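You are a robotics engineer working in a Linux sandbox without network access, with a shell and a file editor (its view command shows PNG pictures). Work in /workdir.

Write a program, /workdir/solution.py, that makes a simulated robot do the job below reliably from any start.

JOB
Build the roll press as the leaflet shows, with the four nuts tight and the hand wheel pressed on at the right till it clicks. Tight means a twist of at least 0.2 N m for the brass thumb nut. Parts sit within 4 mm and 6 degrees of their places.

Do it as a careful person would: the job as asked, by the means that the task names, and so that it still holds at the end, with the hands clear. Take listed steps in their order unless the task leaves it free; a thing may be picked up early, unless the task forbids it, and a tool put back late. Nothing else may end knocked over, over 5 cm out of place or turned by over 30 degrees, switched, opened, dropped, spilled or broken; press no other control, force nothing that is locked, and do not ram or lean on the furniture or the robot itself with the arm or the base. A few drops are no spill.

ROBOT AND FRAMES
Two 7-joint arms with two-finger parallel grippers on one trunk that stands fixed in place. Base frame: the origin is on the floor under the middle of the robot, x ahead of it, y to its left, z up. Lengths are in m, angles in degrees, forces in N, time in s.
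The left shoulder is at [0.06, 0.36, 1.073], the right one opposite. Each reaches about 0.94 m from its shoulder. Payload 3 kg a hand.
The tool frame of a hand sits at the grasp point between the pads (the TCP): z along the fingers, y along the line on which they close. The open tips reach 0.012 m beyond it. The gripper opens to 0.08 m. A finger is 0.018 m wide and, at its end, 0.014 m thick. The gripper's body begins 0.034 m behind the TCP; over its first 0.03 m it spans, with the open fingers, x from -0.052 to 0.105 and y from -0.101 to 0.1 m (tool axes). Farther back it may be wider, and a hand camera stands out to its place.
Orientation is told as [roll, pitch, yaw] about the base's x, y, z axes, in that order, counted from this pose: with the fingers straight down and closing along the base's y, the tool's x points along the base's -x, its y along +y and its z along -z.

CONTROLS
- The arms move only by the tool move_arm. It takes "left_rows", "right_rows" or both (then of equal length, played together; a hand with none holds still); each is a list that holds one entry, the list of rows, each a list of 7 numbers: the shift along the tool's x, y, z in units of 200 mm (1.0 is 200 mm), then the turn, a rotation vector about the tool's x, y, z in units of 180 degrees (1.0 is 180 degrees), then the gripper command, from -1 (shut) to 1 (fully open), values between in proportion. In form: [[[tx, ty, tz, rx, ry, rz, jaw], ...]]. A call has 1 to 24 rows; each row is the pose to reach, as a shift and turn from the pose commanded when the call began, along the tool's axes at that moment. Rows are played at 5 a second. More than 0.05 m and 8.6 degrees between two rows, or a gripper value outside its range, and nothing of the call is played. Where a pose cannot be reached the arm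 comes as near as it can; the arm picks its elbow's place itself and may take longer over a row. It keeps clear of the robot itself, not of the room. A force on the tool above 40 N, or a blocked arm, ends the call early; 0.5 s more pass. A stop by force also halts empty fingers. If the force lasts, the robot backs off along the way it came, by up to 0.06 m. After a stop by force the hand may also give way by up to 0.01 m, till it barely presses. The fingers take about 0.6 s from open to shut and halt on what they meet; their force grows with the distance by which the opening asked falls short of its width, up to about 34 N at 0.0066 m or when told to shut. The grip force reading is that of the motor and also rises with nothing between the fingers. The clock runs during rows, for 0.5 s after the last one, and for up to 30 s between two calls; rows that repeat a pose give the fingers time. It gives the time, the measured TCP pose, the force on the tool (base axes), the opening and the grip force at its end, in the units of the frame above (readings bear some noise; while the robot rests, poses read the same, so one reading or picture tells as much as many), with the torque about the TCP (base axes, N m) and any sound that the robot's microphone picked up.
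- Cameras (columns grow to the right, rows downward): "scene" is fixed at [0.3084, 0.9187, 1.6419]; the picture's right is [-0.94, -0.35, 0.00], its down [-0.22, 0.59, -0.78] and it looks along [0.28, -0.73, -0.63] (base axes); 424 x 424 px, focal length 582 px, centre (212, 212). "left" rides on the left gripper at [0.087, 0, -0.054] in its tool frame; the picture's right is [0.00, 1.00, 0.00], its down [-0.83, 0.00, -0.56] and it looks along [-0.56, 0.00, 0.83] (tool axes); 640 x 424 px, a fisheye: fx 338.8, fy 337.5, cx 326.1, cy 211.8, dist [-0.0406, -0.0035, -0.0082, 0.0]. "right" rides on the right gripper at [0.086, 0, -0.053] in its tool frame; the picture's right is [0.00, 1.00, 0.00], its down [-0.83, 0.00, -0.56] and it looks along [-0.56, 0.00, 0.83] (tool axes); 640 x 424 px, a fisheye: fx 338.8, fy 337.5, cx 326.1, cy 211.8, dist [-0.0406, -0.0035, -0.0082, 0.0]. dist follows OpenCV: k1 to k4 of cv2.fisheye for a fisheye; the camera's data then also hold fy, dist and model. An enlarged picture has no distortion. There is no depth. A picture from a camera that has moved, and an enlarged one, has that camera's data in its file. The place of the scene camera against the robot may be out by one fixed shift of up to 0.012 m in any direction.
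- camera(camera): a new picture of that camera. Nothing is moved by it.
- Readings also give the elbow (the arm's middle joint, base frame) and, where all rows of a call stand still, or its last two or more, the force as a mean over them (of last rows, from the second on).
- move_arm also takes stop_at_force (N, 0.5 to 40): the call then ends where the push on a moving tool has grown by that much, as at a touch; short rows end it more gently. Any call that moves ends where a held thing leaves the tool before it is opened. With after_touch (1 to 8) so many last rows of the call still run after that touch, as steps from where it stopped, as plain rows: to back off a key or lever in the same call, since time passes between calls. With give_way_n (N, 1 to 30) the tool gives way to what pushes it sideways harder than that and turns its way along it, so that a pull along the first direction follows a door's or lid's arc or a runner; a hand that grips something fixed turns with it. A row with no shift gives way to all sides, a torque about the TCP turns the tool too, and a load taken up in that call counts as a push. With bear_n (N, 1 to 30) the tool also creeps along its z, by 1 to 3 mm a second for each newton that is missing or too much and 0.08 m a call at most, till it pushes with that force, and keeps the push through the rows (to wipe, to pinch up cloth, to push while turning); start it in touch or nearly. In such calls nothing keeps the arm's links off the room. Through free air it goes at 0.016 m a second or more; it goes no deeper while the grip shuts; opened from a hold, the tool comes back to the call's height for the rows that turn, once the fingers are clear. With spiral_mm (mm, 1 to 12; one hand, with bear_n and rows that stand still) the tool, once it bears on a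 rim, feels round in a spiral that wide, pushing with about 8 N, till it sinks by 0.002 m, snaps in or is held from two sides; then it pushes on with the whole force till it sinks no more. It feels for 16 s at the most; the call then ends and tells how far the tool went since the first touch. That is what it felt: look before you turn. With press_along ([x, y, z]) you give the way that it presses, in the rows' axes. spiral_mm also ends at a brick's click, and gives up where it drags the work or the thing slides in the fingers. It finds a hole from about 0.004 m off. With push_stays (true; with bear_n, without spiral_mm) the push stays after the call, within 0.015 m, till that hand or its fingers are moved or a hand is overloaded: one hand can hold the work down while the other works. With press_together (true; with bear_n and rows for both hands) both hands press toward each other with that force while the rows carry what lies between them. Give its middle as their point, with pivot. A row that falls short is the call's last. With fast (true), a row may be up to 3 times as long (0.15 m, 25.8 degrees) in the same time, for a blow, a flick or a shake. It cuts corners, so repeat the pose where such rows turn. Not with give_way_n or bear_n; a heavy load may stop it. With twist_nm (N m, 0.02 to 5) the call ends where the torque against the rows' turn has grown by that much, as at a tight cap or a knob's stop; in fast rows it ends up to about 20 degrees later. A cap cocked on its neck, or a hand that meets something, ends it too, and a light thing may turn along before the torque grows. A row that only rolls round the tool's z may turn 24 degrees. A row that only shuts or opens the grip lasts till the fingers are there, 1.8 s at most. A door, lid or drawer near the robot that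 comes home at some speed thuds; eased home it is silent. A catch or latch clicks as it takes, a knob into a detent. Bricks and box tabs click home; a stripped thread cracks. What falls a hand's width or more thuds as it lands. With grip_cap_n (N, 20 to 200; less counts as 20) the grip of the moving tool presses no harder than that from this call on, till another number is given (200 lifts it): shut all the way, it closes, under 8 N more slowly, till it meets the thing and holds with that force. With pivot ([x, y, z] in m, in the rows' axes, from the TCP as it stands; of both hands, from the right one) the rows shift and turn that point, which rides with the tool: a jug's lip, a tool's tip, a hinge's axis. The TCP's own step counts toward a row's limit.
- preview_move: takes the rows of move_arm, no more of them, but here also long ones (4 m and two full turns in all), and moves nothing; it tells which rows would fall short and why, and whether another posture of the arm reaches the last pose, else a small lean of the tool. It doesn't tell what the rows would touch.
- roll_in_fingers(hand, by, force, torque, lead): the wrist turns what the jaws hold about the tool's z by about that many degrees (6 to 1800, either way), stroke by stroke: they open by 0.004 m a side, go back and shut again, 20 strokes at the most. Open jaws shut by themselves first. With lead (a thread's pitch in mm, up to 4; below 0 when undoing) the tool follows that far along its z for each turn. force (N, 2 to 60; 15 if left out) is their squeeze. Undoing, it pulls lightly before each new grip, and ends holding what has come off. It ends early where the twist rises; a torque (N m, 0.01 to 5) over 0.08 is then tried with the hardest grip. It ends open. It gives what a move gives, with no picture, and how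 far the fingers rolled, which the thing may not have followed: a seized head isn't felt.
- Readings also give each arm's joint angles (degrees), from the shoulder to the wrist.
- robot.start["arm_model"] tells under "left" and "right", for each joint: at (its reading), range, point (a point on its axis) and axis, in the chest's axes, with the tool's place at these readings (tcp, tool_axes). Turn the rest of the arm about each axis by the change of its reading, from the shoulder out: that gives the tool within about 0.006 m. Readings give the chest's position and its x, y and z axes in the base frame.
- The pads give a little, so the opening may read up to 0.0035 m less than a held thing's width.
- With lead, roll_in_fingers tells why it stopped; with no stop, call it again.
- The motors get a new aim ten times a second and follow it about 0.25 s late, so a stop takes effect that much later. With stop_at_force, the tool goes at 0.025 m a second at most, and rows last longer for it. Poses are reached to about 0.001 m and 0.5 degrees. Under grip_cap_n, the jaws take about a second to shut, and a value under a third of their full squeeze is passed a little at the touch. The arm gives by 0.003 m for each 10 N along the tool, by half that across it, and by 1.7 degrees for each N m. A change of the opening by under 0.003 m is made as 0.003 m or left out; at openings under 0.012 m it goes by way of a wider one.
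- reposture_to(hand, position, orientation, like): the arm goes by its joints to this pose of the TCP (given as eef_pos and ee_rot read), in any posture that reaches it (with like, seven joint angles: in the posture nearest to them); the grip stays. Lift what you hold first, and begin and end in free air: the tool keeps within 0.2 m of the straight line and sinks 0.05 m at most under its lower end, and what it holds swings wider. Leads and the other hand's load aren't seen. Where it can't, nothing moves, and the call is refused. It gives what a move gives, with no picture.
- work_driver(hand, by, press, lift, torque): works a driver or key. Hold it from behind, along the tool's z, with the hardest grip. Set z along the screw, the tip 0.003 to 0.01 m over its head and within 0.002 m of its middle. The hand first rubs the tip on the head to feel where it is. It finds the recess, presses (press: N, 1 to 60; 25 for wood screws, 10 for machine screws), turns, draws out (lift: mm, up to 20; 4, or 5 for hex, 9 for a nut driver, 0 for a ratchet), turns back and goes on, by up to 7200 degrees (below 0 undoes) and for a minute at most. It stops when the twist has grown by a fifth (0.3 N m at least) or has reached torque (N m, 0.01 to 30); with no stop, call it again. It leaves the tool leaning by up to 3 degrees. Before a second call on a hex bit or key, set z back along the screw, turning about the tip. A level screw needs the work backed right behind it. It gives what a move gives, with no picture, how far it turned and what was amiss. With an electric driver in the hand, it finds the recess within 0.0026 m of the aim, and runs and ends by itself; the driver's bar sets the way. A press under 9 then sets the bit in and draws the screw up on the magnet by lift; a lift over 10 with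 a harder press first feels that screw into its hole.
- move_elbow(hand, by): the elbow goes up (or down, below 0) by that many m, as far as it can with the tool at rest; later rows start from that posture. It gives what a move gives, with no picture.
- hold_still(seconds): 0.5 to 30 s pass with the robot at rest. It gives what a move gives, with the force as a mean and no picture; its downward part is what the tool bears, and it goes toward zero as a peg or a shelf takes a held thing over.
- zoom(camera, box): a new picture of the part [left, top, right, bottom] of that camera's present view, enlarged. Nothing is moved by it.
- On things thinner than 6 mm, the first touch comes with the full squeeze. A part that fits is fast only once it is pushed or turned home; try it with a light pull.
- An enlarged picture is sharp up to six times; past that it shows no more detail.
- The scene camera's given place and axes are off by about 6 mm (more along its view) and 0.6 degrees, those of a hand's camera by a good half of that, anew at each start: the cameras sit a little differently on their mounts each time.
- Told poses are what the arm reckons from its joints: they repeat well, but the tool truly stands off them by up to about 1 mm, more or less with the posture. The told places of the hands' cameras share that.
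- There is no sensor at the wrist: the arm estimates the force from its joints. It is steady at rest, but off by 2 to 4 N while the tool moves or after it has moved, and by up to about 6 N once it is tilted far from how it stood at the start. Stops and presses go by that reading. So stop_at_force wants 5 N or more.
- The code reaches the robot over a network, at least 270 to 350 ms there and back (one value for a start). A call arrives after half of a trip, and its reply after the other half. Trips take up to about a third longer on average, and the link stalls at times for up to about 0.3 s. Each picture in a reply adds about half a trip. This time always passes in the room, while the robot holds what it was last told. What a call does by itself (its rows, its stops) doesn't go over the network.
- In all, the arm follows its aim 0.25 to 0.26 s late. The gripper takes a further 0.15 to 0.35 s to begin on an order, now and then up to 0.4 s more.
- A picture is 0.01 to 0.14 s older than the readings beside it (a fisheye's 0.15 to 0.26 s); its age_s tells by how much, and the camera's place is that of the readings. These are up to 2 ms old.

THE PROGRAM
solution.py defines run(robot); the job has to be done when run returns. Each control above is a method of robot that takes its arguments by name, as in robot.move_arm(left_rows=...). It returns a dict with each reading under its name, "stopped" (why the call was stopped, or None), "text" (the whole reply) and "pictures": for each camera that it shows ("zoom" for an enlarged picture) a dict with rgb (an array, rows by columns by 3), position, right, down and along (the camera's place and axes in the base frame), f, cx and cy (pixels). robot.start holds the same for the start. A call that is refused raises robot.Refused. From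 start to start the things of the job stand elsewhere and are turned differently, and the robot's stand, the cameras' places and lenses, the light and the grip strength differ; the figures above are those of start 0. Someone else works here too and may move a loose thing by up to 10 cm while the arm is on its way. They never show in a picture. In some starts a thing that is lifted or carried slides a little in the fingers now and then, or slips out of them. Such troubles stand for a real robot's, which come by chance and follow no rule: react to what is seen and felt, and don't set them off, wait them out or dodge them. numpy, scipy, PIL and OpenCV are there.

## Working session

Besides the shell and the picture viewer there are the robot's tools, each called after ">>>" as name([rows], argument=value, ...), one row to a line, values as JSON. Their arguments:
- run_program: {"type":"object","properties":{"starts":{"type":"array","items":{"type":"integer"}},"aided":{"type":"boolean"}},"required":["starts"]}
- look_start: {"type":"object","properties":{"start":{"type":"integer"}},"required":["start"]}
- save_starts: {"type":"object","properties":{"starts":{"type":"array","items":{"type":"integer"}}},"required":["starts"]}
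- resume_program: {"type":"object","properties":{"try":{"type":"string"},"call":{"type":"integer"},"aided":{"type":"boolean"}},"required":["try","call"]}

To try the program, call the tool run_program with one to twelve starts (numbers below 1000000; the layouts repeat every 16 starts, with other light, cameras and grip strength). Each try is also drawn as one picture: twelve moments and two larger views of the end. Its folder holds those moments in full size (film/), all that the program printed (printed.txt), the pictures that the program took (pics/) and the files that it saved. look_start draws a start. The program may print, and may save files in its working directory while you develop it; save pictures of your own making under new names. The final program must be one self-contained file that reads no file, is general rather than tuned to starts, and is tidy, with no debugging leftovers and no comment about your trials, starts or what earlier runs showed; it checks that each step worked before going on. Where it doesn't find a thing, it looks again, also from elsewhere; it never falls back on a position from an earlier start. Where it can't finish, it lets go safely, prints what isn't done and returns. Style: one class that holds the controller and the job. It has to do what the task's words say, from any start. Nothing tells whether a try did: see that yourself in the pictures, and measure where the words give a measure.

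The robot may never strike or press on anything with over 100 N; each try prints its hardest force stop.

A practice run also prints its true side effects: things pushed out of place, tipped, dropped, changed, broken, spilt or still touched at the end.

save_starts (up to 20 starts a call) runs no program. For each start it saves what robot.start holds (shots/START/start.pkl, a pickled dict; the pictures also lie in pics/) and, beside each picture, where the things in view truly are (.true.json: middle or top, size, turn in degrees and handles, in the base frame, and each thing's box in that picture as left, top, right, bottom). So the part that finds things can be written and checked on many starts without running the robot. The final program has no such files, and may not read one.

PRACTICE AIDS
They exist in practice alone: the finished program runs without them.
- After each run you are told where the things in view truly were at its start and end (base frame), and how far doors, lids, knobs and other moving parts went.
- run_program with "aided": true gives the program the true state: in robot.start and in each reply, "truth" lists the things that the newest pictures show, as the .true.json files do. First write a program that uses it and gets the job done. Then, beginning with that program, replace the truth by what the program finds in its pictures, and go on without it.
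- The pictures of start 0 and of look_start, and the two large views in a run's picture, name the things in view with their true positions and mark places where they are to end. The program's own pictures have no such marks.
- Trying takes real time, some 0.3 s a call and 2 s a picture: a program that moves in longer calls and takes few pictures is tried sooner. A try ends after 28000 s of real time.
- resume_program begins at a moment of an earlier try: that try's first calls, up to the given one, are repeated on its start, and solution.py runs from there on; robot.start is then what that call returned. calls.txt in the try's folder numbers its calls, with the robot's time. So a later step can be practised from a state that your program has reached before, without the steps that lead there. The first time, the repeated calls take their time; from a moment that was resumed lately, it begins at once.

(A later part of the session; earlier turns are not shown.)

```bash
cd /workdir; cat dev/kit.py dev/hook.py dev/r_full.py dev/r_drop.py dev/ev.py dev/ed.py
```

```text
# ---------------------------------------------------------------- the kit, in mm; a part's frame sits at its middle

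DOWN = pose(axes=np.diag([-1.0, 1.0, -1.0]))
POST_TIP = 130 * MM
BASE_HEIGHT = 40 * MM
SLOTS = np.array([[-33, 0, 21], [33, 0, 21]]) * MM
PLAIN, DARK, LIGHT, GOLD, RED, BLUE, YELLOW, FLOOR, GLARE, HIDDEN = range(10)


def ring(middle, axis, diameter):
    return circle(np.array(middle) * MM, axis, diameter * MM / 2, 1.5 * MM)


def oblong(middle, length, width, step):
    corners = (middle + np.array([[-1, -1, 0], [1, -1, 0], [1, 1, 0], [-1, 1, 0]]) * [length, width, 0] / 2) * MM
    return np.vstack([line(start, end, step * MM) for start, end in zip(corners, np.roll(corners, 1, 0))])


def spins(axis, step=15):
    return [turn(angle * axis) for angle in range(0, 360, step)]


def grip(tool, width, cost, play=8):
    """A way to hold a part: the tool's pose in the part's frame, and the opening with which to come and go."""
    return Record(tool=tool, width=width * MM, cost=cost, opening=min(width + 2 * play, 80) * MM)


def top_grips(height, width):
    """Grips from above on an upright part."""
    return [grip(pose([0, 0, (height + lift) * MM]) @ DOWN @ turn(pitch * Y), width, 2 * lift)
            for pitch in range(-40, 41, 5) for lift in (0, 3)]


def all_round_grips(facing, width, backs, cost, middle=0.0):
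    """Grips from every side that close along one line."""
    return [grip(pose(middle * MM * Z) @ facing @ spin @ pose(-back * MM * Z), width, cost + back)
            for spin in spins(Y, 10) for back in backs]


def kind(thing, colours, same, rests, grips):
    """A kind of part: how much each colour speaks for it, the turns that leave it the same, its grips, and its
    poses at rest on a table, each with the yaw after which it looks the same again. The first is upright."""
    points = skin(thing.solids)
    rests = [(pose(-carry(turn(rest), points)[:, 2].min() * Z) @ turn(rest), period) for rest, period in rests]
    weights = np.array([colours.get(colour, -1.0) for colour in range(HIDDEN)] + [0.0], np.float32)
    return Record(shape=thing, weights=weights, points=points, same=np.array(same), rests=rests, grips=grips,
                  tools=np.array([np.array(same) @ hold.tool for hold in grips]))


def tipping(kind, frame):
    """By how many degrees a part of a kind is tipped from upright."""
    return np.degrees(np.arccos((frame @ kind.same)[:, 2, 2].max().round(3)))


def block_kind(height, grooved, colours):
    holes = [ring([x, 0, side * height / 2], 2, 10.5) for x in (-27, 27) for side in (-1, 1)]
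    grooves = [rod([0, 0, side * height / 2], 1, 13, 20) for side in grooved]
    same, rests = spins(Z, 180), [(0 * X, 180), (90 * X, 360), (90 * Y, 360), (180 * X, 180)]
    if len(grooved) == 2:
        same, rests = same + [spin @ turn(180 * X) for spin in same], [(rest, 180) for rest, _ in rests[:3]]
    body = box([0, 0, 0], [76, 20, height], 0.7)
    grips = (top_grips(height / 2 - 8, 20) + all_round_grips(DOWN, 20, (4, 10, 24), 50)
             + all_round_grips(turn(90 * X), height, (8, 24), 50) + all_round_grips(turn(90 * Z), 76, (5, 9, 13), 90))
    grips = [hold for hold in grips if gap_to(body, hold.tool[:3, 3]) < 0]
    return kind(shape([body], grooves, holes), colours, same, rests, grips)


def round_kind(solids, marks, colours, grips):
    same, rests = spins(Z), [(0 * X, 1), (90 * X, 360), (180 * X, 1)]
    if len(solids) == 1:
        same, rests = same + [spin @ turn(180 * X) for spin in same], [(0 * X, 1), (90 * X, 180)]
    return kind(shape(solids, marks=marks), colours, same, rests, grips)


def roll_kind(journals, period):
    same = [spin @ end for spin in spins(Y, 2) for end in spins(Z, period)]
    grips = [grip(turn(side * Z) @ DOWN @ nudge([along, 0, -back, 0, pitch, 0]), 34, 3 * back + along / 2, play)
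             for side in range(-90, period - 90, 180) for along in (0, 9) for pitch in range(-20, 21, 10)
             for back, play in ((2, 5), (6, 3.5))]
    return kind(shape([rod([0, 0, 0], 1, 34, 80, 1.0), *journals]),
                {LIGHT: 1, GLARE: 1, DARK: 0.6, PLAIN: 0.1, YELLOW: 0.1}, same, [(0 * X, period)], grips)


KINDS = {
    "saddle": block_kind(28, [1], {DARK: 1, PLAIN: -0.5}),
    "middle": block_kind(35, [-1, 1], {GOLD: 1, GLARE: 0.7, DARK: 0}),
    "cap": block_kind(25, [-1], {LIGHT: 1, GLARE: 1, DARK: 0.5, PLAIN: -0.2}),
    "short roll": roll_kind([rod([0, 0, 0], 1, 11.7, 127, 0.8)], 180),
    "long roll": roll_kind([rod([0, -3.2, 0], 1, 11.7, 133.4, 0.8), rod([0, -78, 0], 1, 8, 17, 0.6)], 360),
    "spring": round_kind([rod([0, 0, 0], 2, 18, 25)], [ring([0, 0, z], 2, 9.2) for z in (-12.5, 12.5)],
                         {RED: 1, GLARE: 0.4, LIGHT: 0, DARK: 0},
                         top_grips(5.5, 18) + all_round_grips(DOWN, 18, (3, 7), 50)),
    "nut": round_kind([rod([0, 0, 2.5], 2, 25.7, 11), rod([0, 0, -5.5], 2, 15.5, 5)],
                      [ring([0, 0, z], 2, 8.7) for z in (-8, 8)], {GOLD: 1, GLARE: 0.9, LIGHT: 0, DARK: 0},
                      top_grips(6.5, 25.7) + all_round_grips(DOWN, 25.7, (4, 8), 50, 2.5)),
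    "wheel": round_kind([rod([0, 0, 9], 2, 51.3, 14), rod([0, 0, -7], 2, 23.7, 18)], [ring([0, 0, 16], 2, 22.1)],
                        {DARK: 1, GLARE: 0.5, LIGHT: 0.5, PLAIN: 0}, top_grips(9, 51.3)
                        + all_round_grips(DOWN, 51.3, (0, 6), 50, 9)),
    "cradle": kind(shape([box([0, 0, 0], [130, 120, 4])], step=2.5),
                   {GOLD: 1, GLARE: 0.3, LIGHT: 0.3, DARK: 0, PLAIN: -0.2}, [np.eye(4)], [(0 * X, 90)], []),
}

POSTS = [np.array([x, y, 0]) * MM for x in (-27.1, 27.1) for y in (-52, 52)]
BASE = shape([box([0, 0, -20.85], [120, 170.1, 40.9], 4.3)]
             + [rod(post / MM + 62.6 * Z, 2, 7.8, 136, 0.95) for post in POSTS],
             marks=[oblong([-50.7, 0, -0.4], 13.4, 60.3, 2.5)], step=2.5)
BASE_TRIM = shape([box([-50.7, 0, 0], [14, 61, 1]), *BASE.solids[1:]])
POST_POINTS = np.array([post + (POST_TIP - drop * MM) * Z for post in POSTS for drop in (2, 25, 50, 80)])
BASE_POINTS = np.vstack([skin(BASE.solids[:1], 8 * MM), skin(BASE.solids[1:], 6 * MM),
                         oblong([0, 0, -1], 120, 170, 2)[:, :3]])


def one_grip(name, hold):
    """A kind of part for which one grip alone comes into question, if one is given."""
    kind = KINDS[name]
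    return Record(**{**vars(kind), "grips": [hold], "tools": (kind.same @ hold.tool)[None]}) if hold else kind


def nearest(frames, frame):
    """Of several poses, the one that is turned least from a given one."""
    return frames[(frames[:, :3, :3] * frame[:3, :3]).sum((1, 2)).argmax()]


def alike(kind, one, other, gap, degrees):
    """Whether two poses of a part are the same, to within a distance and an angle."""
    change = inv(one) @ nearest(other @ kind.same, one)
    return np.linalg.norm(change[:3, 3]) < gap and np.linalg.norm(turn_of(change)) < degrees


def steps():
    """The leaflet's steps in their order: each part's kind and its pose on the base."""
    def pair(name, height):
        return [(name, pose([0, post[1], height * MM])) for post in POSTS[:2]]

    def four(name, height):
        return [(name, pose(post + height * MM * Z)) for post in POSTS[::-1]]

    return [pair("saddle", 14), [("short roll", pose(27.5 * MM * Z))], pair("middle", 45.5),
            [("long roll", pose(62.5 * MM * Z))], pair("cap", 75.5), four("spring", 100.5), four("nut", 128),
            [("wheel", pose([0, -86 * MM, 62.5 * MM]) @ turn(90 * X))]]


# ================================================================ dev only
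import pickle, time, sys, traceback
np.set_printoptions(suppress=True, precision=2, linewidth=250)


class Counter:
    def __init__(s, robot):
        s._r = robot; s.truth = None; s.n = 0; s.start = robot.start; s.Refused = robot.Refused

    def __getattr__(s, k):
        f = getattr(s._r, k)
        def g(**kw):
            s.n += 1
            r = f(**kw)
            s.truth = r.get("truth") if k in ("camera", "zoom") else None
            return r
        return g


def nums(hand, t):
    n = tool_numbers(hand, t); return " ".join(f"{v*1000:.1f}" for v in n[:3]) + " " + " ".join(f"{v:.0f}" for v in n[3:])


def ptxt(p):
    return f"{p.name[:4]}/{p.rest}({p.pose[0,3]*1000:.0f},{p.pose[1,3]*1000:.0f},{heading(p.pose[:3,0]):.0f}) s{p.share:.2f} f{p.fill:.2f}"


import types, io


class Pick(pickle.Pickler):
    def reducer_override(s, o):
        return (types.SimpleNamespace, (), o.__dict__) if type(o).__name__ == "Record" else NotImplemented


def back(o, memo):
    if isinstance(o, types.SimpleNamespace):
        if id(o) not in memo:
            memo[id(o)] = r = Record(); r.__dict__.update({k: back(v, memo) for k, v in o.__dict__.items()})
        return memo[id(o)]
    if isinstance(o, (list, tuple)): return type(o)(back(v, memo) for v in o)
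    if isinstance(o, dict): return {k: back(v, memo) for k, v in o.items()}
    return o


class Dev(PressBuilder):
    def __init__(s, robot):
        s.logf = open("log.txt", "w"); s.npic = 0; s.t0 = time.time()
        super().__init__(Counter(robot))

    def log(s, *a):
        print(*a, file=s.logf, flush=True)

    def tell(s, text):
        s.log("!!", text)

    def order(s, hand, control, /, **kw):
        before = s.aim[hand]
        r = super().order(hand, control, **kw)
        f = sys._getframe(1); names = []
        while f and len(names) < 3:
            if f.f_code.co_name not in ("play", "move", "shift", "order"): names.append(f.f_code.co_name)
            f = f.f_back
        err = ""
        if control == "move_arm":
            row = np.array(kw[hand + "_rows"][0][-1]); want = before @ pose(row[:3] * 0.2) @ turn(row[3:6] * 180)
            err = f"e{(s.tool(hand) - want)[:3, 3] * 1000} {np.linalg.norm(turn_of(inv(want) @ s.tool(hand))):.1f}"
        if control == "hold_still": err = f"T{r[hand + '_wrist_torque'][2]} G{r[hand + '_grasp_force']}"
        extra = {k: v for k, v in r.items() if k not in STD and not k.startswith("stopped in") and "joints allow" not in k and "mean force" not in k and "stops so far" not in k}
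        s.log(f"  #{s.robot.n} t{r['t']} {hand[0]} {names[0]}<{names[1]} {nums(hand, s.tool(hand))} {err} F{np.array(r[hand+'_contact_force'])} w{s.width(hand)*1000:.1f} q{np.round(r[hand+'_joint angles']).astype(int)}", (r["stopped"] or "")[:110], extra or "")
        return r

    def picture(s, hand, of=None):
        v = super().picture(hand, of)
        s.npic += 1
        why = sys._getframe(1).f_code.co_name
        d = {k: x for k, x in v.__dict__.items() if k not in ("lab", "rgb", "edges")}
        d.update(png=cv2.imencode(".png", v.rgb[:, :, ::-1])[1], base=s.base.get(hand), built=list(s.built), table=s.table, why=why,
                 held=s.held[hand] and (s.held[hand].name, s.held[hand].pose), mount=s.mount[hand], truth=s.robot.truth)
        pickle.dump(d, open(f"p{s.npic:03d}_{why}.pkl", "wb"))
        s.log(f"  #{s.robot.n} pic {s.npic} {why}")
        return v

    def note_parts(s, view, around=None):
        t = time.process_time(); old = list(s.loose)
        super().note_parts(view, around)
        s.log(f"  saw[{time.process_time()-t:.1f}s]", "; ".join(ptxt(p) for p in s.loose if p.fresh), "| n", len(old), "->", len(s.loose))

    def calibrate(s, hand, guess):
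        b = super().calibrate(hand, guess)
        s.log("cal", hand, "guess", guess[:3, 3] * 1000, "base", b[:3, 3] * 1000, round(heading(b[:3, 0]), 2), "fix", s.fix[hand][:3, 3] * 1000, turn_of(s.fix[hand]))
        return b

    def plan(s, name, goals):
        t = time.process_time(); m = super().plan(name, goals)
        s.log(f" plan[{time.process_time()-t:.1f}s] {name}", m and f"{m.hand} c{m.cost:.0f} w{m.grip.width*1000:.0f} pick {nums(m.hand, m.pick.tool)} -> {'TABLE' if m.goal is None else 'press'} {nums(m.hand, m.place.tool)}")
        return m

    def check_hold(s, hand):
        old = s.held[hand].pose
        r = super().check_hold(hand)
        d = s.held[hand].pose @ inv(old)
        s.log("  hold", s.held[hand].name, d[:3, 3] * 1000, turn_of(d), r is not None)
        return r

    def seen_at(s, view, name, goal):
        r = super().seen_at(view, name, goal); s.log("  seen", name, round(r[0], 2), round(r[1] * 1000, 1)); return r

    def snapshot(s, tag):
        d = {k: v for k, v in s.__dict__.items() if k not in ("robot", "logf", "read", "lens")}
        d["lens"] = {h: Record(**{k: x for k, x in v.__dict__.items() if k not in ("lab", "rgb", "edges")}) for h, v in s.lens.items()}
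        Pick(open(f"state_{s.robot.n:04d}_{tag}.pkl", "wb")).dump(d)

    def fit_one(s, name, goals):
        s.log(f"== {name} #{s.robot.n} t{s.read['t']} real{time.time()-s.t0:.0f}"); s.snapshot(name[:4])
        return super().fit_one(name, goals)

    def tighten(s, goal):
        s.log(f"== tighten #{s.robot.n} t{s.read['t']} real{time.time()-s.t0:.0f}"); s.snapshot("tight")
        if sum(n == "nut" for n, _ in s.built) > s.NUTS: return
        return super().tighten(goal)

    NUTS = 4
    DROP = 0.0
    dropped = None

    def feel_in(s, hand, goal):
        key = len(s.built)
        if s.dropped is None: s.dropped = set(); s.rng = np.random.default_rng(int(abs(s.base[hand][0, 3]) * 1e7))
        if key not in s.dropped:
            s.dropped.add(key)
            if s.rng.uniform() < s.DROP and s.held[hand].name != "wheel":
                to = s.base[hand][:3, 3] + [s.rng.uniform(-0.07, 0.02), s.rng.uniform(-0.08, 0.08), 0]; to[2] = s.aim[hand][2, 3] + 0.005
                s.travel(hand, within_reach(hand, pose(to, s.aim[hand][:3, :3]), 0.005))
                s.log("!! DEVDROP", s.held[hand].name, (to - s.base[hand][:3, 3]) * 1000); s.set_jaws(hand, 0.08, rows=4); s.check_grip(hand)
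        return super().feel_in(hand, goal)

    def look_about(s, name, spot):
        s.snapshot("about"); t = time.process_time(); r = super().look_about(name, spot); p = s.loose[-1] if r else None
        T = [(x["centre"], x["tilt"]) for x in s.robot.truth or [] if name.split()[0] in x["name"] and np.linalg.norm(np.array(x["centre"][:2]) - spot[:2]) < 0.2]
        s.log(f"!! about[{time.process_time()-t:.0f}s] {name}", p and f"{p.pose[:3,3]*1000} tip {tipping(KINDS[name], p.pose):.0f} s{p.share:.2f}", T)
        return r

    def confirm(s, part, view):
        r = super().confirm(part, view); s.log("  confirm", r); return r


STD = {'stopped', 'text', 't', 'chest position', 'chest axes', 'pictures', 'truth'} | {h + k for h in SIDES for k in ('_eef_pos', '_ee_rot', '_contact_force', '_wrist_torque', '_grip_width', '_grasp_force', '_joint angles', '_elbow')}


def run(robot):
    d = Dev(robot)
    try:
        d.build()
    except Exception:
        d.log(traceback.format_exc()); print("error")
    d.log(f"END t{d.read['t']} real{time.time()-d.t0:.0f}")


def run(robot):
    d = Dev(robot); d.NUTS = 1; d.DROP = 0.55
    try:
        d.build()
    except Exception:
        d.log(traceback.format_exc()); print("error")
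    d.log(f"END t{d.read['t']} real{time.time()-d.t0:.0f}")
from types import SimpleNamespace
import sys,pickle,glob,os,time
sys.path.insert(0,'/workdir/dev')
src=''.join(open(f'/workdir/dev/{p}.py').read() for p in ['geo','kit','see','arm','main'])
exec(compile(src,'sol','exec'))
np.set_printoptions(suppress=True,precision=2,linewidth=220)
from off import tile
PAL=np.array([[150,150,150],[20,20,20],[255,255,255],[30,140,200],[0,0,230],[230,80,0],[0,240,240],[120,120,0],[255,200,255],[60,0,60]],np.uint8)
def pic(path):
    d=pickle.load(open(path,'rb')); v=SimpleNamespace(**d)
    v.rgb=cv2.imdecode(v.png,1)[:,:,::-1].copy(); v.lab=cv2.cvtColor(v.rgb.astype(np.float32)/255,cv2.COLOR_RGB2Lab); v.path=path; v.edges=edge_maps(v.lab)
    return v
def state(run,which=0):
    f=sorted(glob.glob(f'{run}/state_*.pkl'))[which]
    b=PressBuilder.__new__(PressBuilder); b.__dict__.update(back(pickle.load(open(f,'rb')),{})); return b
def pics(run,pat='*'):
    out=[pic(p) for p in sorted(glob.glob(f'{run}/p[0-9]*_{pat}.pkl'))]
    return out
def draw(view,items,scale=1,crop=None,names=None,covers=()):
    im=cv2.resize(view.rgb[:,:,::-1],None,fx=scale,fy=scale,interpolation=cv2.INTER_CUBIC); allp=[]
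    for k,(thing,frame) in enumerate(items):
        _,px,_=lay_edges(view,thing,inv(view.eye)@frame,covers); allp.append(px)
        for p in px: cv2.circle(im,tuple(np.round(((p+0.5)*scale-0.5)*16).astype(int)),8,(0,255,0),-1,cv2.LINE_AA,4)
        if names and len(px): cv2.putText(im,names[k],tuple((px.max(0)*scale).astype(int)),0,0.45,(255,0,255),1,cv2.LINE_AA)
    if crop:
        p=np.vstack(allp)*scale; lo=np.maximum(p.min(0)-crop,0).astype(int); hi=(p.max(0)+crop).astype(int); im=im[lo[1]:hi[1],lo[0]:hi[0]]
    return im
def labim(l): return PAL[l][::-1,::-1].copy()
KIND={'black saddle block':'saddle','bronze middle block':'middle','silver cap block':'cap','red die spring':'spring','brass thumb nut':'nut','short steel roll':'short roll','long drive roll':'long roll','black hand wheel':'wheel'}

def back(o, memo):
    if isinstance(o, SimpleNamespace):
        if id(o) not in memo:
            memo[id(o)] = r = Record(); r.__dict__.update({k: back(v, memo) for k, v in o.__dict__.items()})
        return memo[id(o)]
    if isinstance(o, (list, tuple)): return type(o)(back(v, memo) for v in o)
    if isinstance(o, dict): return {k: back(v, memo) for k, v in o.items()}
    return o
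def sub(path, old, new, count=1):
    s=open(path).read(); assert old in s, (path, old[:60]); open(path,'w').write(s.replace(old,new,count))
def between(path, a, b, new):
    s=open(path).read(); i=s.index(a); j=s.index(b,i) if b else len(s); open(path,'w').write(s[:i]+new+s[j:])
M,H,A,K,S,G=('/workdir/dev/%s.py'%n for n in ('main','hook','arm','kit','see','geo'))
```

```bash
cd /workdir; cat dev/arm.py; cat dev/ev2.py; cat dev/lg.py; cat dev/dl.sh; ls runs; ls runs/015_start38 | grep state
```

```text
# ---------------------------------------------------------------- the arms

SIDES = {"left": 1, "right": -1}
SHOULDERS = {hand: np.array([0.06, side * 0.36, 1.073]) for hand, side in SIDES.items()}
PALM = [box([0, 0, -64], [44, 204, 60]), box([0, 0, -85], [60, 130, 50]), box([-40, 0, -72.5], [24, 40, 39]),
        box([52.5, 0, -86.5], [55, 14, 43]), box([89.5, 0, -64.5], [35, 30, 35]), box([0, 50, -130], [66, 90, 44]),
        rod([0, 0, -195], 2, 90, 190)]
WRIST = [rod([0, 38, 0], 1, 104, 176), box([44, 0, -5], [88, 90, 110])]
FOREARM = [box([0, 88, -95], [80, 60, 150]), rod([0, 0, -270], 2, 120, 220)]


@functools.lru_cache(64)
def gripper(opening):
    """The solids of a hand in the tool's frame."""
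    links = (7.25, 1.5, [18, 14.5, 21]), (14.5, -15.5, [20, 15, 13]), (20.5, -29, [22, 13, 14])
    return [box([0, side * (opening / MM / 2 + out), z], size) for side in (-1, 1) for out, z, size in links] + PALM


def gripper_cover(opening):
    """What of a hand blocks the view of its own camera."""
    links = (9, 1.5, [20, 18, 23]), (22, -28, [26, 30, 40])
    return shape([box([0, side * (opening / MM / 2 + out), z], size) for side in (-1, 1) for out, z, size in links]
                 + [box([0, 0, -47], [46, 204, 26])])


def tool_pose(at, yaw=0.0, lean=(0.0, 0.0)):
    """A tool pose from its yaw and the rotation vector (x, y) that leans it."""
    return pose(at) @ turn([*lean, 0]) @ turn(yaw * Z) @ DOWN


def dot(a, b):
    return (a * b).sum(-1)


def spare_reach(hand, tools):
    """How much farther the arm could stretch at these tool poses."""
    flange = tools[..., :3, 3] - 0.207 * tools[..., :3, 2] - SHOULDERS[hand]
    along = dot(flange, tools[..., :3, 2])
    return 0.7193 - np.hypot(along, np.sqrt(dot(flange, flange) - along ** 2) - 0.088)


def within_reach(hand, tool, spare):
    """The tool pose, drawn toward the shoulder as far as is needed to spare some reach."""
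    tool = tool.copy()
    while spare_reach(hand, tool) < spare:
        tool[:3, 3] += 2 * MM * unit(SHOULDERS[hand] - tool[:3, 3] + 0.207 * tool[:3, 2])
    return tool


def viewpoints(hand, base):
    """Tool poses from which a hand's camera sees the base from different sides."""
    side = SIDES[hand]
    views = (((-0.04, 0.03, 0.19), 0, (0, 0)), ((-0.06, -0.03, 0.2), 55, (0, 0)), ((-0.09, 0.0, 0.2), -10, (0, -25)),
             ((-0.02, 0.11, 0.22), -90, (-25, -10)), ((-0.02, 0.07, 0.2), -90, (0, 0)),
             ((-0.07, 0.05, 0.22), -100, (15, -30)))
    return [within_reach(hand, tool_pose(base[:3, 3] + np.array(offset) * [1, side, 1], side * yaw,
                                         (side * lean[0], lean[1])), 0.015) for offset, yaw, lean in views]


def forearm_of(hand, tools):
    """The wrist's place and the forearm's direction at these tool poses, when the elbow is up."""
    axis = tools[..., :3, 2]
    flange = tools[..., :3, 3] - 0.207 * axis - SHOULDERS[hand]
    forearm = unit(flange * [1, 1, 0])
    for _ in range(2):
        wrist = flange - 0.088 * unit(forearm - dot(forearm, axis)[..., None] * axis)
        span = np.linalg.norm(wrist, axis=-1)
        sag = np.arccos(np.clip((span ** 2 + 0.3928 ** 2 - 0.3266 ** 2) / (2 * 0.3928 * span), -1, 1)) + 0.21
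        pitch = (np.arcsin(wrist[..., 2] / span) - sag)[..., None]
        forearm = np.cos(pitch) * unit(wrist * [1, 1, 0]) + np.sin(pitch) * Z
    return wrist + SHOULDERS[hand], forearm


def wrist_angles(hand, tools):
    """The wrist's bend, its roll from the middle of its range, and how far the bend is swivelled from downward."""
    _, forearm = forearm_of(hand, tools)
    axis, side = tools[..., :3, 2], unit(np.cross(Z, forearm))
    roll = np.degrees(np.arctan2(-dot(forearm, tools[..., :3, 1]), -dot(forearm, tools[..., :3, 0])))
    swivel = np.degrees(np.arctan2(dot(axis, side), dot(axis, np.cross(side, forearm))))
    return np.degrees(np.arccos(np.clip(dot(forearm, axis), -1, 1))), wrap(roll + 45 * SIDES[hand]), swivel


def limbs(hand, tools, opening):
    """Hand, wrist and forearm at tool poses: the solids of each, with their frames. The arms are mirror images."""
    wrist, forearm = forearm_of(hand, tools)
    across = unit(np.cross(tools[..., :3, 2], forearm))
    frames = [tools.copy(), tools.copy(), tools.copy()]
    for frame, along in zip(frames[1:], (tools[..., :3, 2], forearm)):
        frame[..., :3, :] = np.stack([np.cross(across, along), across, along, wrist], -1)
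    return [(solids, frame * [1, SIDES[hand], 1, 1])
            for solids, frame in zip((gripper(opening), WRIST, FOREARM), frames)]


def tool_numbers(hand, tool):
    """Place, yaw (as the wrist gets there) and lean of a tool pose."""
    axis = np.cross(-Z, tool[:3, 2])
    lean = unit(axis) * np.degrees(np.arctan2(np.linalg.norm(axis), -tool[2, 2]))
    rough = heading(tool[:3, 3] - SHOULDERS[hand]) - 45 * SIDES[hand] + wrist_angles(hand, tool)[1]
    yaw = rough + wrap(heading((turn(-lean) @ tool @ DOWN)[:3, 0]) - rough)
    return np.array([*tool[:3, 3], yaw, *lean[:2]])


def between(start, end, step):
    """The tool's numbers from after the start up to the end, in steps that a row may take."""
    change = end - start
    count = int(max(np.linalg.norm(change[:3]) / step, (abs(change[3]) + np.linalg.norm(change[4:])) / 7.5)) + 1
    return np.linspace(start, end, count + 1)[1:]


def pose_of(numbers):
    return tool_pose(numbers[:3], numbers[3], numbers[4:])


def awkwardness(hand, tools):
    """A cost for tool poses that lean, stretch the arm, straighten the wrist or turn it far."""
    spare, (bend, roll, swivel) = spare_reach(hand, tools) / MM, np.abs(wrist_angles(hand, tools))
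    lean = np.degrees(np.arccos(np.clip(-tools[..., 2, 2], -1, 1)))
    return (0.4 * lean + np.maximum(25 - spare, 0) + 1.5 * np.maximum(30 - bend, 0) + 0.02 * roll
            + 0.7 * np.maximum(roll - 120, 0) + 10 * np.maximum(roll - 147, 0) + 5 * np.maximum(swivel - 115, 0))


def strain(hand, tools):
    """How awkward tool poses are for an arm; inf where it cannot take them."""
    _, roll, swivel = np.abs(wrist_angles(hand, tools))
    able = (spare_reach(hand, tools) > 2 * MM) & (roll < 152) & (swivel < 140) & (tools[..., 2, 2] < 0.09)
    return np.where(able, awkwardness(hand, tools), np.inf)


def lowest(bodies):
    """The height of the lowest point of bodies, which are solids with their frame or frames."""
    return np.min([frames[..., 2, 3] + frames[..., 2, :3] @ solid.middle - np.abs(frames[..., 2, :3]) @ solid.half
                   for solids, frames in bodies for solid in solids], 0)


def least_gaps(bodies, points):
    """The room between bodies and a few points, for many frames at once."""
    gaps = []
    for solids, frames in bodies:
        local = (points - frames[:, None, :3, 3]) @ frames[:, :3, :3]
        gaps += [gap_to(solid, local).min(1) for solid in solids]
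    return np.min(gaps, 0)


def clearances(bodies, points, way, lengths):
    """The room between bodies and points, as the bodies go each of the lengths along a way."""
    room = np.full(len(lengths), 0.02)
    for solids, frame in bodies:
        local, step = carry(inv(frame), points), frame[:3, :3].T @ way
        for solid in solids:
            middle, half = solid.middle + step * lengths[-1] / 2, solid.half + np.abs(step) * lengths[-1] / 2
            near = local[(np.abs(local - middle) < half + 0.01).all(1)]
            if len(near):
                room = np.minimum(room, gap_to(solid, near - lengths[:, None, None] * step).min(1))
    return room


def height_over(bodies, points, margin):
    """How far bodies must rise to pass over all points."""
    rise = 0.0
    for solids, frame in bodies:
        for solid in solids:
            middle, half = carry(frame, solid.middle), np.abs(frame[:3, :3]) @ solid.half + margin
            under = points[(np.abs(points[:, :2] - middle[:2]) < half[:2]).all(1)]
            down = np.where(np.abs(frame[2, :3]) < 1e-6, 1e-6, -frame[2, :3])
            ends = [(solid.middle + side * (solid.half + margin) - carry(inv(frame), under)) / down for side in (-1, 1)]
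            enters, leaves = np.minimum(*ends).max(1), np.maximum(*ends).min(1)
            rise = max(rise, leaves[enters < leaves].max(initial=0))
    return rise


# ---------------------------------------------------------------- choosing grips

APPROACH = 65 * MM
STAND_OFF = 16 * MM
SLIDE_OFF = 22 * MM
GRAZE = -3 * MM


def way_off(tools, way):
    """The direction nearest to a way in which open fingers slide off what lies between them."""
    closing = tools[..., :3, 1]
    return unit(way - dot(closing, way)[..., None] * closing)


def slides_off(tools, way):
    """Whether open fingers can be drawn off a part more or less along a way."""
    return np.abs(dot(tools[..., :3, 1], way)) < 0.75


class Station:
    """All the ways in which a hand can hold a part at one pose. Their room is checked only when asked for."""

    def __init__(self, hand, kind, frame, extra, check):
        self.hand, self.kind, self.frame, self.check = hand, kind, frame, check
        self.tools = frame @ kind.tools
        self.costs = strain(hand, self.tools)
        for hold, tools, costs in zip(kind.grips, self.tools, self.costs):
            able = np.isfinite(costs)
            if able.any():
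                costs[able] += extra(hold, tools[able])
        self.least = self.costs.min(1)
        self.known = {}

    def best(self, number):
        """The cheapest tool pose for one grip, with its cost and what the check found."""
        if number not in self.known:
            best = Record(cost=np.inf)
            for way in np.argsort(self.costs[number])[:30]:
                if self.costs[number, way] >= best.cost:
                    break
                tool = self.tools[number, way]
                penalty, detail = self.check(self.kind.grips[number], tool)
                if self.costs[number, way] + penalty < best.cost:
                    best = Record(cost=self.costs[number, way] + penalty, tool=tool, detail=detail,
                                  frame=self.frame @ self.kind.same[way])
            self.known[number] = best
        return self.known[number]

    def close_to(self, tool):
        """The cheapest tool pose for the first grip among those that are turned little from a given one."""
        cosines = ((self.tools[..., :3, :3] * tool[:3, :3]).sum((-1, -2)) - 1) / 2
        angles = np.degrees(np.arccos(np.clip(cosines, -1, 1)))
        self.costs += np.where(angles < 35, angles, np.inf)
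        return self.best(0)


def grip_bounds(source, target):
    return source.least + target.least + [hold.cost for hold in source.kind.grips]


def cheapest_move(source, target, ceiling=np.inf):
    """The best grip with which one hand takes a part from one station to another, if any costs under the ceiling."""
    bounds, best = grip_bounds(source, target), None
    for number in np.argsort(bounds)[:40]:
        hold = source.kind.grips[number]
        if bounds[number] >= ceiling:
            break
        if source.best(number).cost < ceiling:
            cost = hold.cost + source.best(number).cost + target.best(number).cost
            if cost < ceiling:
                ceiling = cost
                best = Record(cost=cost, hand=source.hand, grip=hold, pick=source.best(number),
                              place=target.best(number))
    return best


def crowding(room):
    """The cost of having little room."""
    return 3 * max(6 - room / MM, 0) + 20 * max(1 - room / MM, 0)
exec(open('/workdir/dev/ev.py').read())
from multiprocessing import Pool
def nums(hand,t):
    n=tool_numbers(hand,t); return f'{n[0]*1000:.0f},{n[1]*1000:.0f},{n[2]*1000:.0f} y{n[3]:.0f} l{np.hypot(n[4],n[5]):.0f} sp{spare_reach(hand,t)*1000:.0f}'
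def one(run):
  b=state(run)
  if True:
    b.bench=np.abs(CELLS[...,0]-0.75)<0.2; b.cradle=None; b.loose=[]; b.ground=np.full(CELLS.shape[:2],HIDDEN,np.uint8)
    V=pics(run,'survey_views')
    for v in V: v.eye=v.told@b.fix[v.hand]
    b.map_table(V)
  out=run; tot=0
  for step in steps():
    name,goals=step[0][0],[g for _,g in step]
    n=0
    while goals and n<8:
      t=time.time(); m=b.plan(name,goals); n+=1; tot=max(tot,time.time()-t)
      if not m: out+=f'\n  NO {name}'; break
      if m.cost>float(sys.argv[1]) or m.goal is None: out+=f'\n  {name[:5]} {m.hand[0]} c{m.cost:.0f} w{m.grip.width*1000:.0f} {nums(m.hand,m.pick.tool)} -> {"TABLE" if m.goal is None else "press"} {nums(m.hand,m.place.tool)}'
      b.loose.remove(m.part); b.aim[m.hand]=m.place.tool
      if m.goal is None:
        b.loose.append(lying(name,*resting(KINDS[name],m.place.frame)))
      else:
        goals=[g for g in goals if g is not m.goal]; b.built.append((name,m.goal if name!='nut' else pose([*m.goal[:2,3],NUT_DOWN])))
  return out+f'\n  slowest {tot:.1f}s'
if __name__=='__main__':
  cv2.setNumThreads(1)
  for o in Pool(2).map(one,sys.argv[2:]): print(o)
import sys,re
# lg.py run a b [pattern]: compact log lines of calls a..b
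run,a,b=sys.argv[1],int(sys.argv[2]),int(sys.argv[3]); pat=sys.argv[4] if len(sys.argv)>4 else ''
n=0
for l in open(f'/workdir/runs/{run}/log.txt'):
    m=re.search(r'#(\d+)',l)
    if m: n=int(m.group(1))
    if a<=n<=b and re.search(pat,l) and ' pic ' not in l:
        l=re.sub(r' t\d+\.\d','',l); l=re.sub(r'<\w+','',l); l=re.sub(r' q\[[^]]*\]','',l) if '-q' not in sys.argv else l
        l=re.sub(r'stopped in row (\d+) \(\w+ hand\): the force on the tool.*',r'STOP\1',l); l=re.sub(r'\[ +','[',l)
        l=re.sub(r'(\d\.\d)\d',r'\1',l) if 'hold' not in l and 'saw' not in l and 'seen' not in l else l
        print(re.sub(r' +',' ',l).strip()[:230])
for r in "$@"; do echo "--- $r"; grep -E "^!!|^==|^END|^ plan|Error" $r/log.txt | sed 's/ real[0-9]*//; s/ t[0-9.]*$//; s/; the commanded.*//; s/  */ /g; s/stopped in row //' | grep -v "has slipped out" | awk '/^== /{h=$0; next} /^ ?plan/{p=$0; if (a) {print p; a=0; p=""}; next} {if(h){printf "%s ", h; h=""}; if (p && $0 !~ /DEVDROP|about/) {print p; p=""}; a=($0 ~ /about/ && $0 !~ /None/); print}' | sed 's/#[0-9]* \(!! about.*None\)/\1/' | cut -c1-190 | awk '!seen[$0]++'; done
002_start12
003_start12
004_start12
005_start0
005_start1
005_start11
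005_start14
005_start3
005_start7
006_start14
007_start0
007_start1
007_start11
007_start2
007_start3
007_start5
007_start7
007_start8
008_start0
008_start2
008_start5
008_start7
009_start0
009_start2
009_start5
010_start1
010_start10
010_start11
010_start3
010_start4
010_start5
010_start6
010_start7
010_start8
010_start9
011_start4
012_start10
012_start12
012_start13
012_start14
012_start15
012_start7
013_start16
013_start18
013_start23
013_start24
013_start25
013_start26
013_start28
013_start29
013_start30
013_start31
014_start16
015_start32
015_start33
015_start34
015_start35
015_start36
015_start37
015_start38
015_start39
015_start42
015_start43
015_start45
015_start46
state_0035_sadd.pkl
state_0054_sadd.pkl
state_0084_shor.pkl
state_0098_midd.pkl
state_0109_about.pkl
state_0121_midd.pkl
state_0130_about.pkl
state_0142_midd.pkl
state_0158_midd.pkl
state_0167_midd.pkl
state_0182_midd.pkl
state_0205_about.pkl
state_0217_midd.pkl
```

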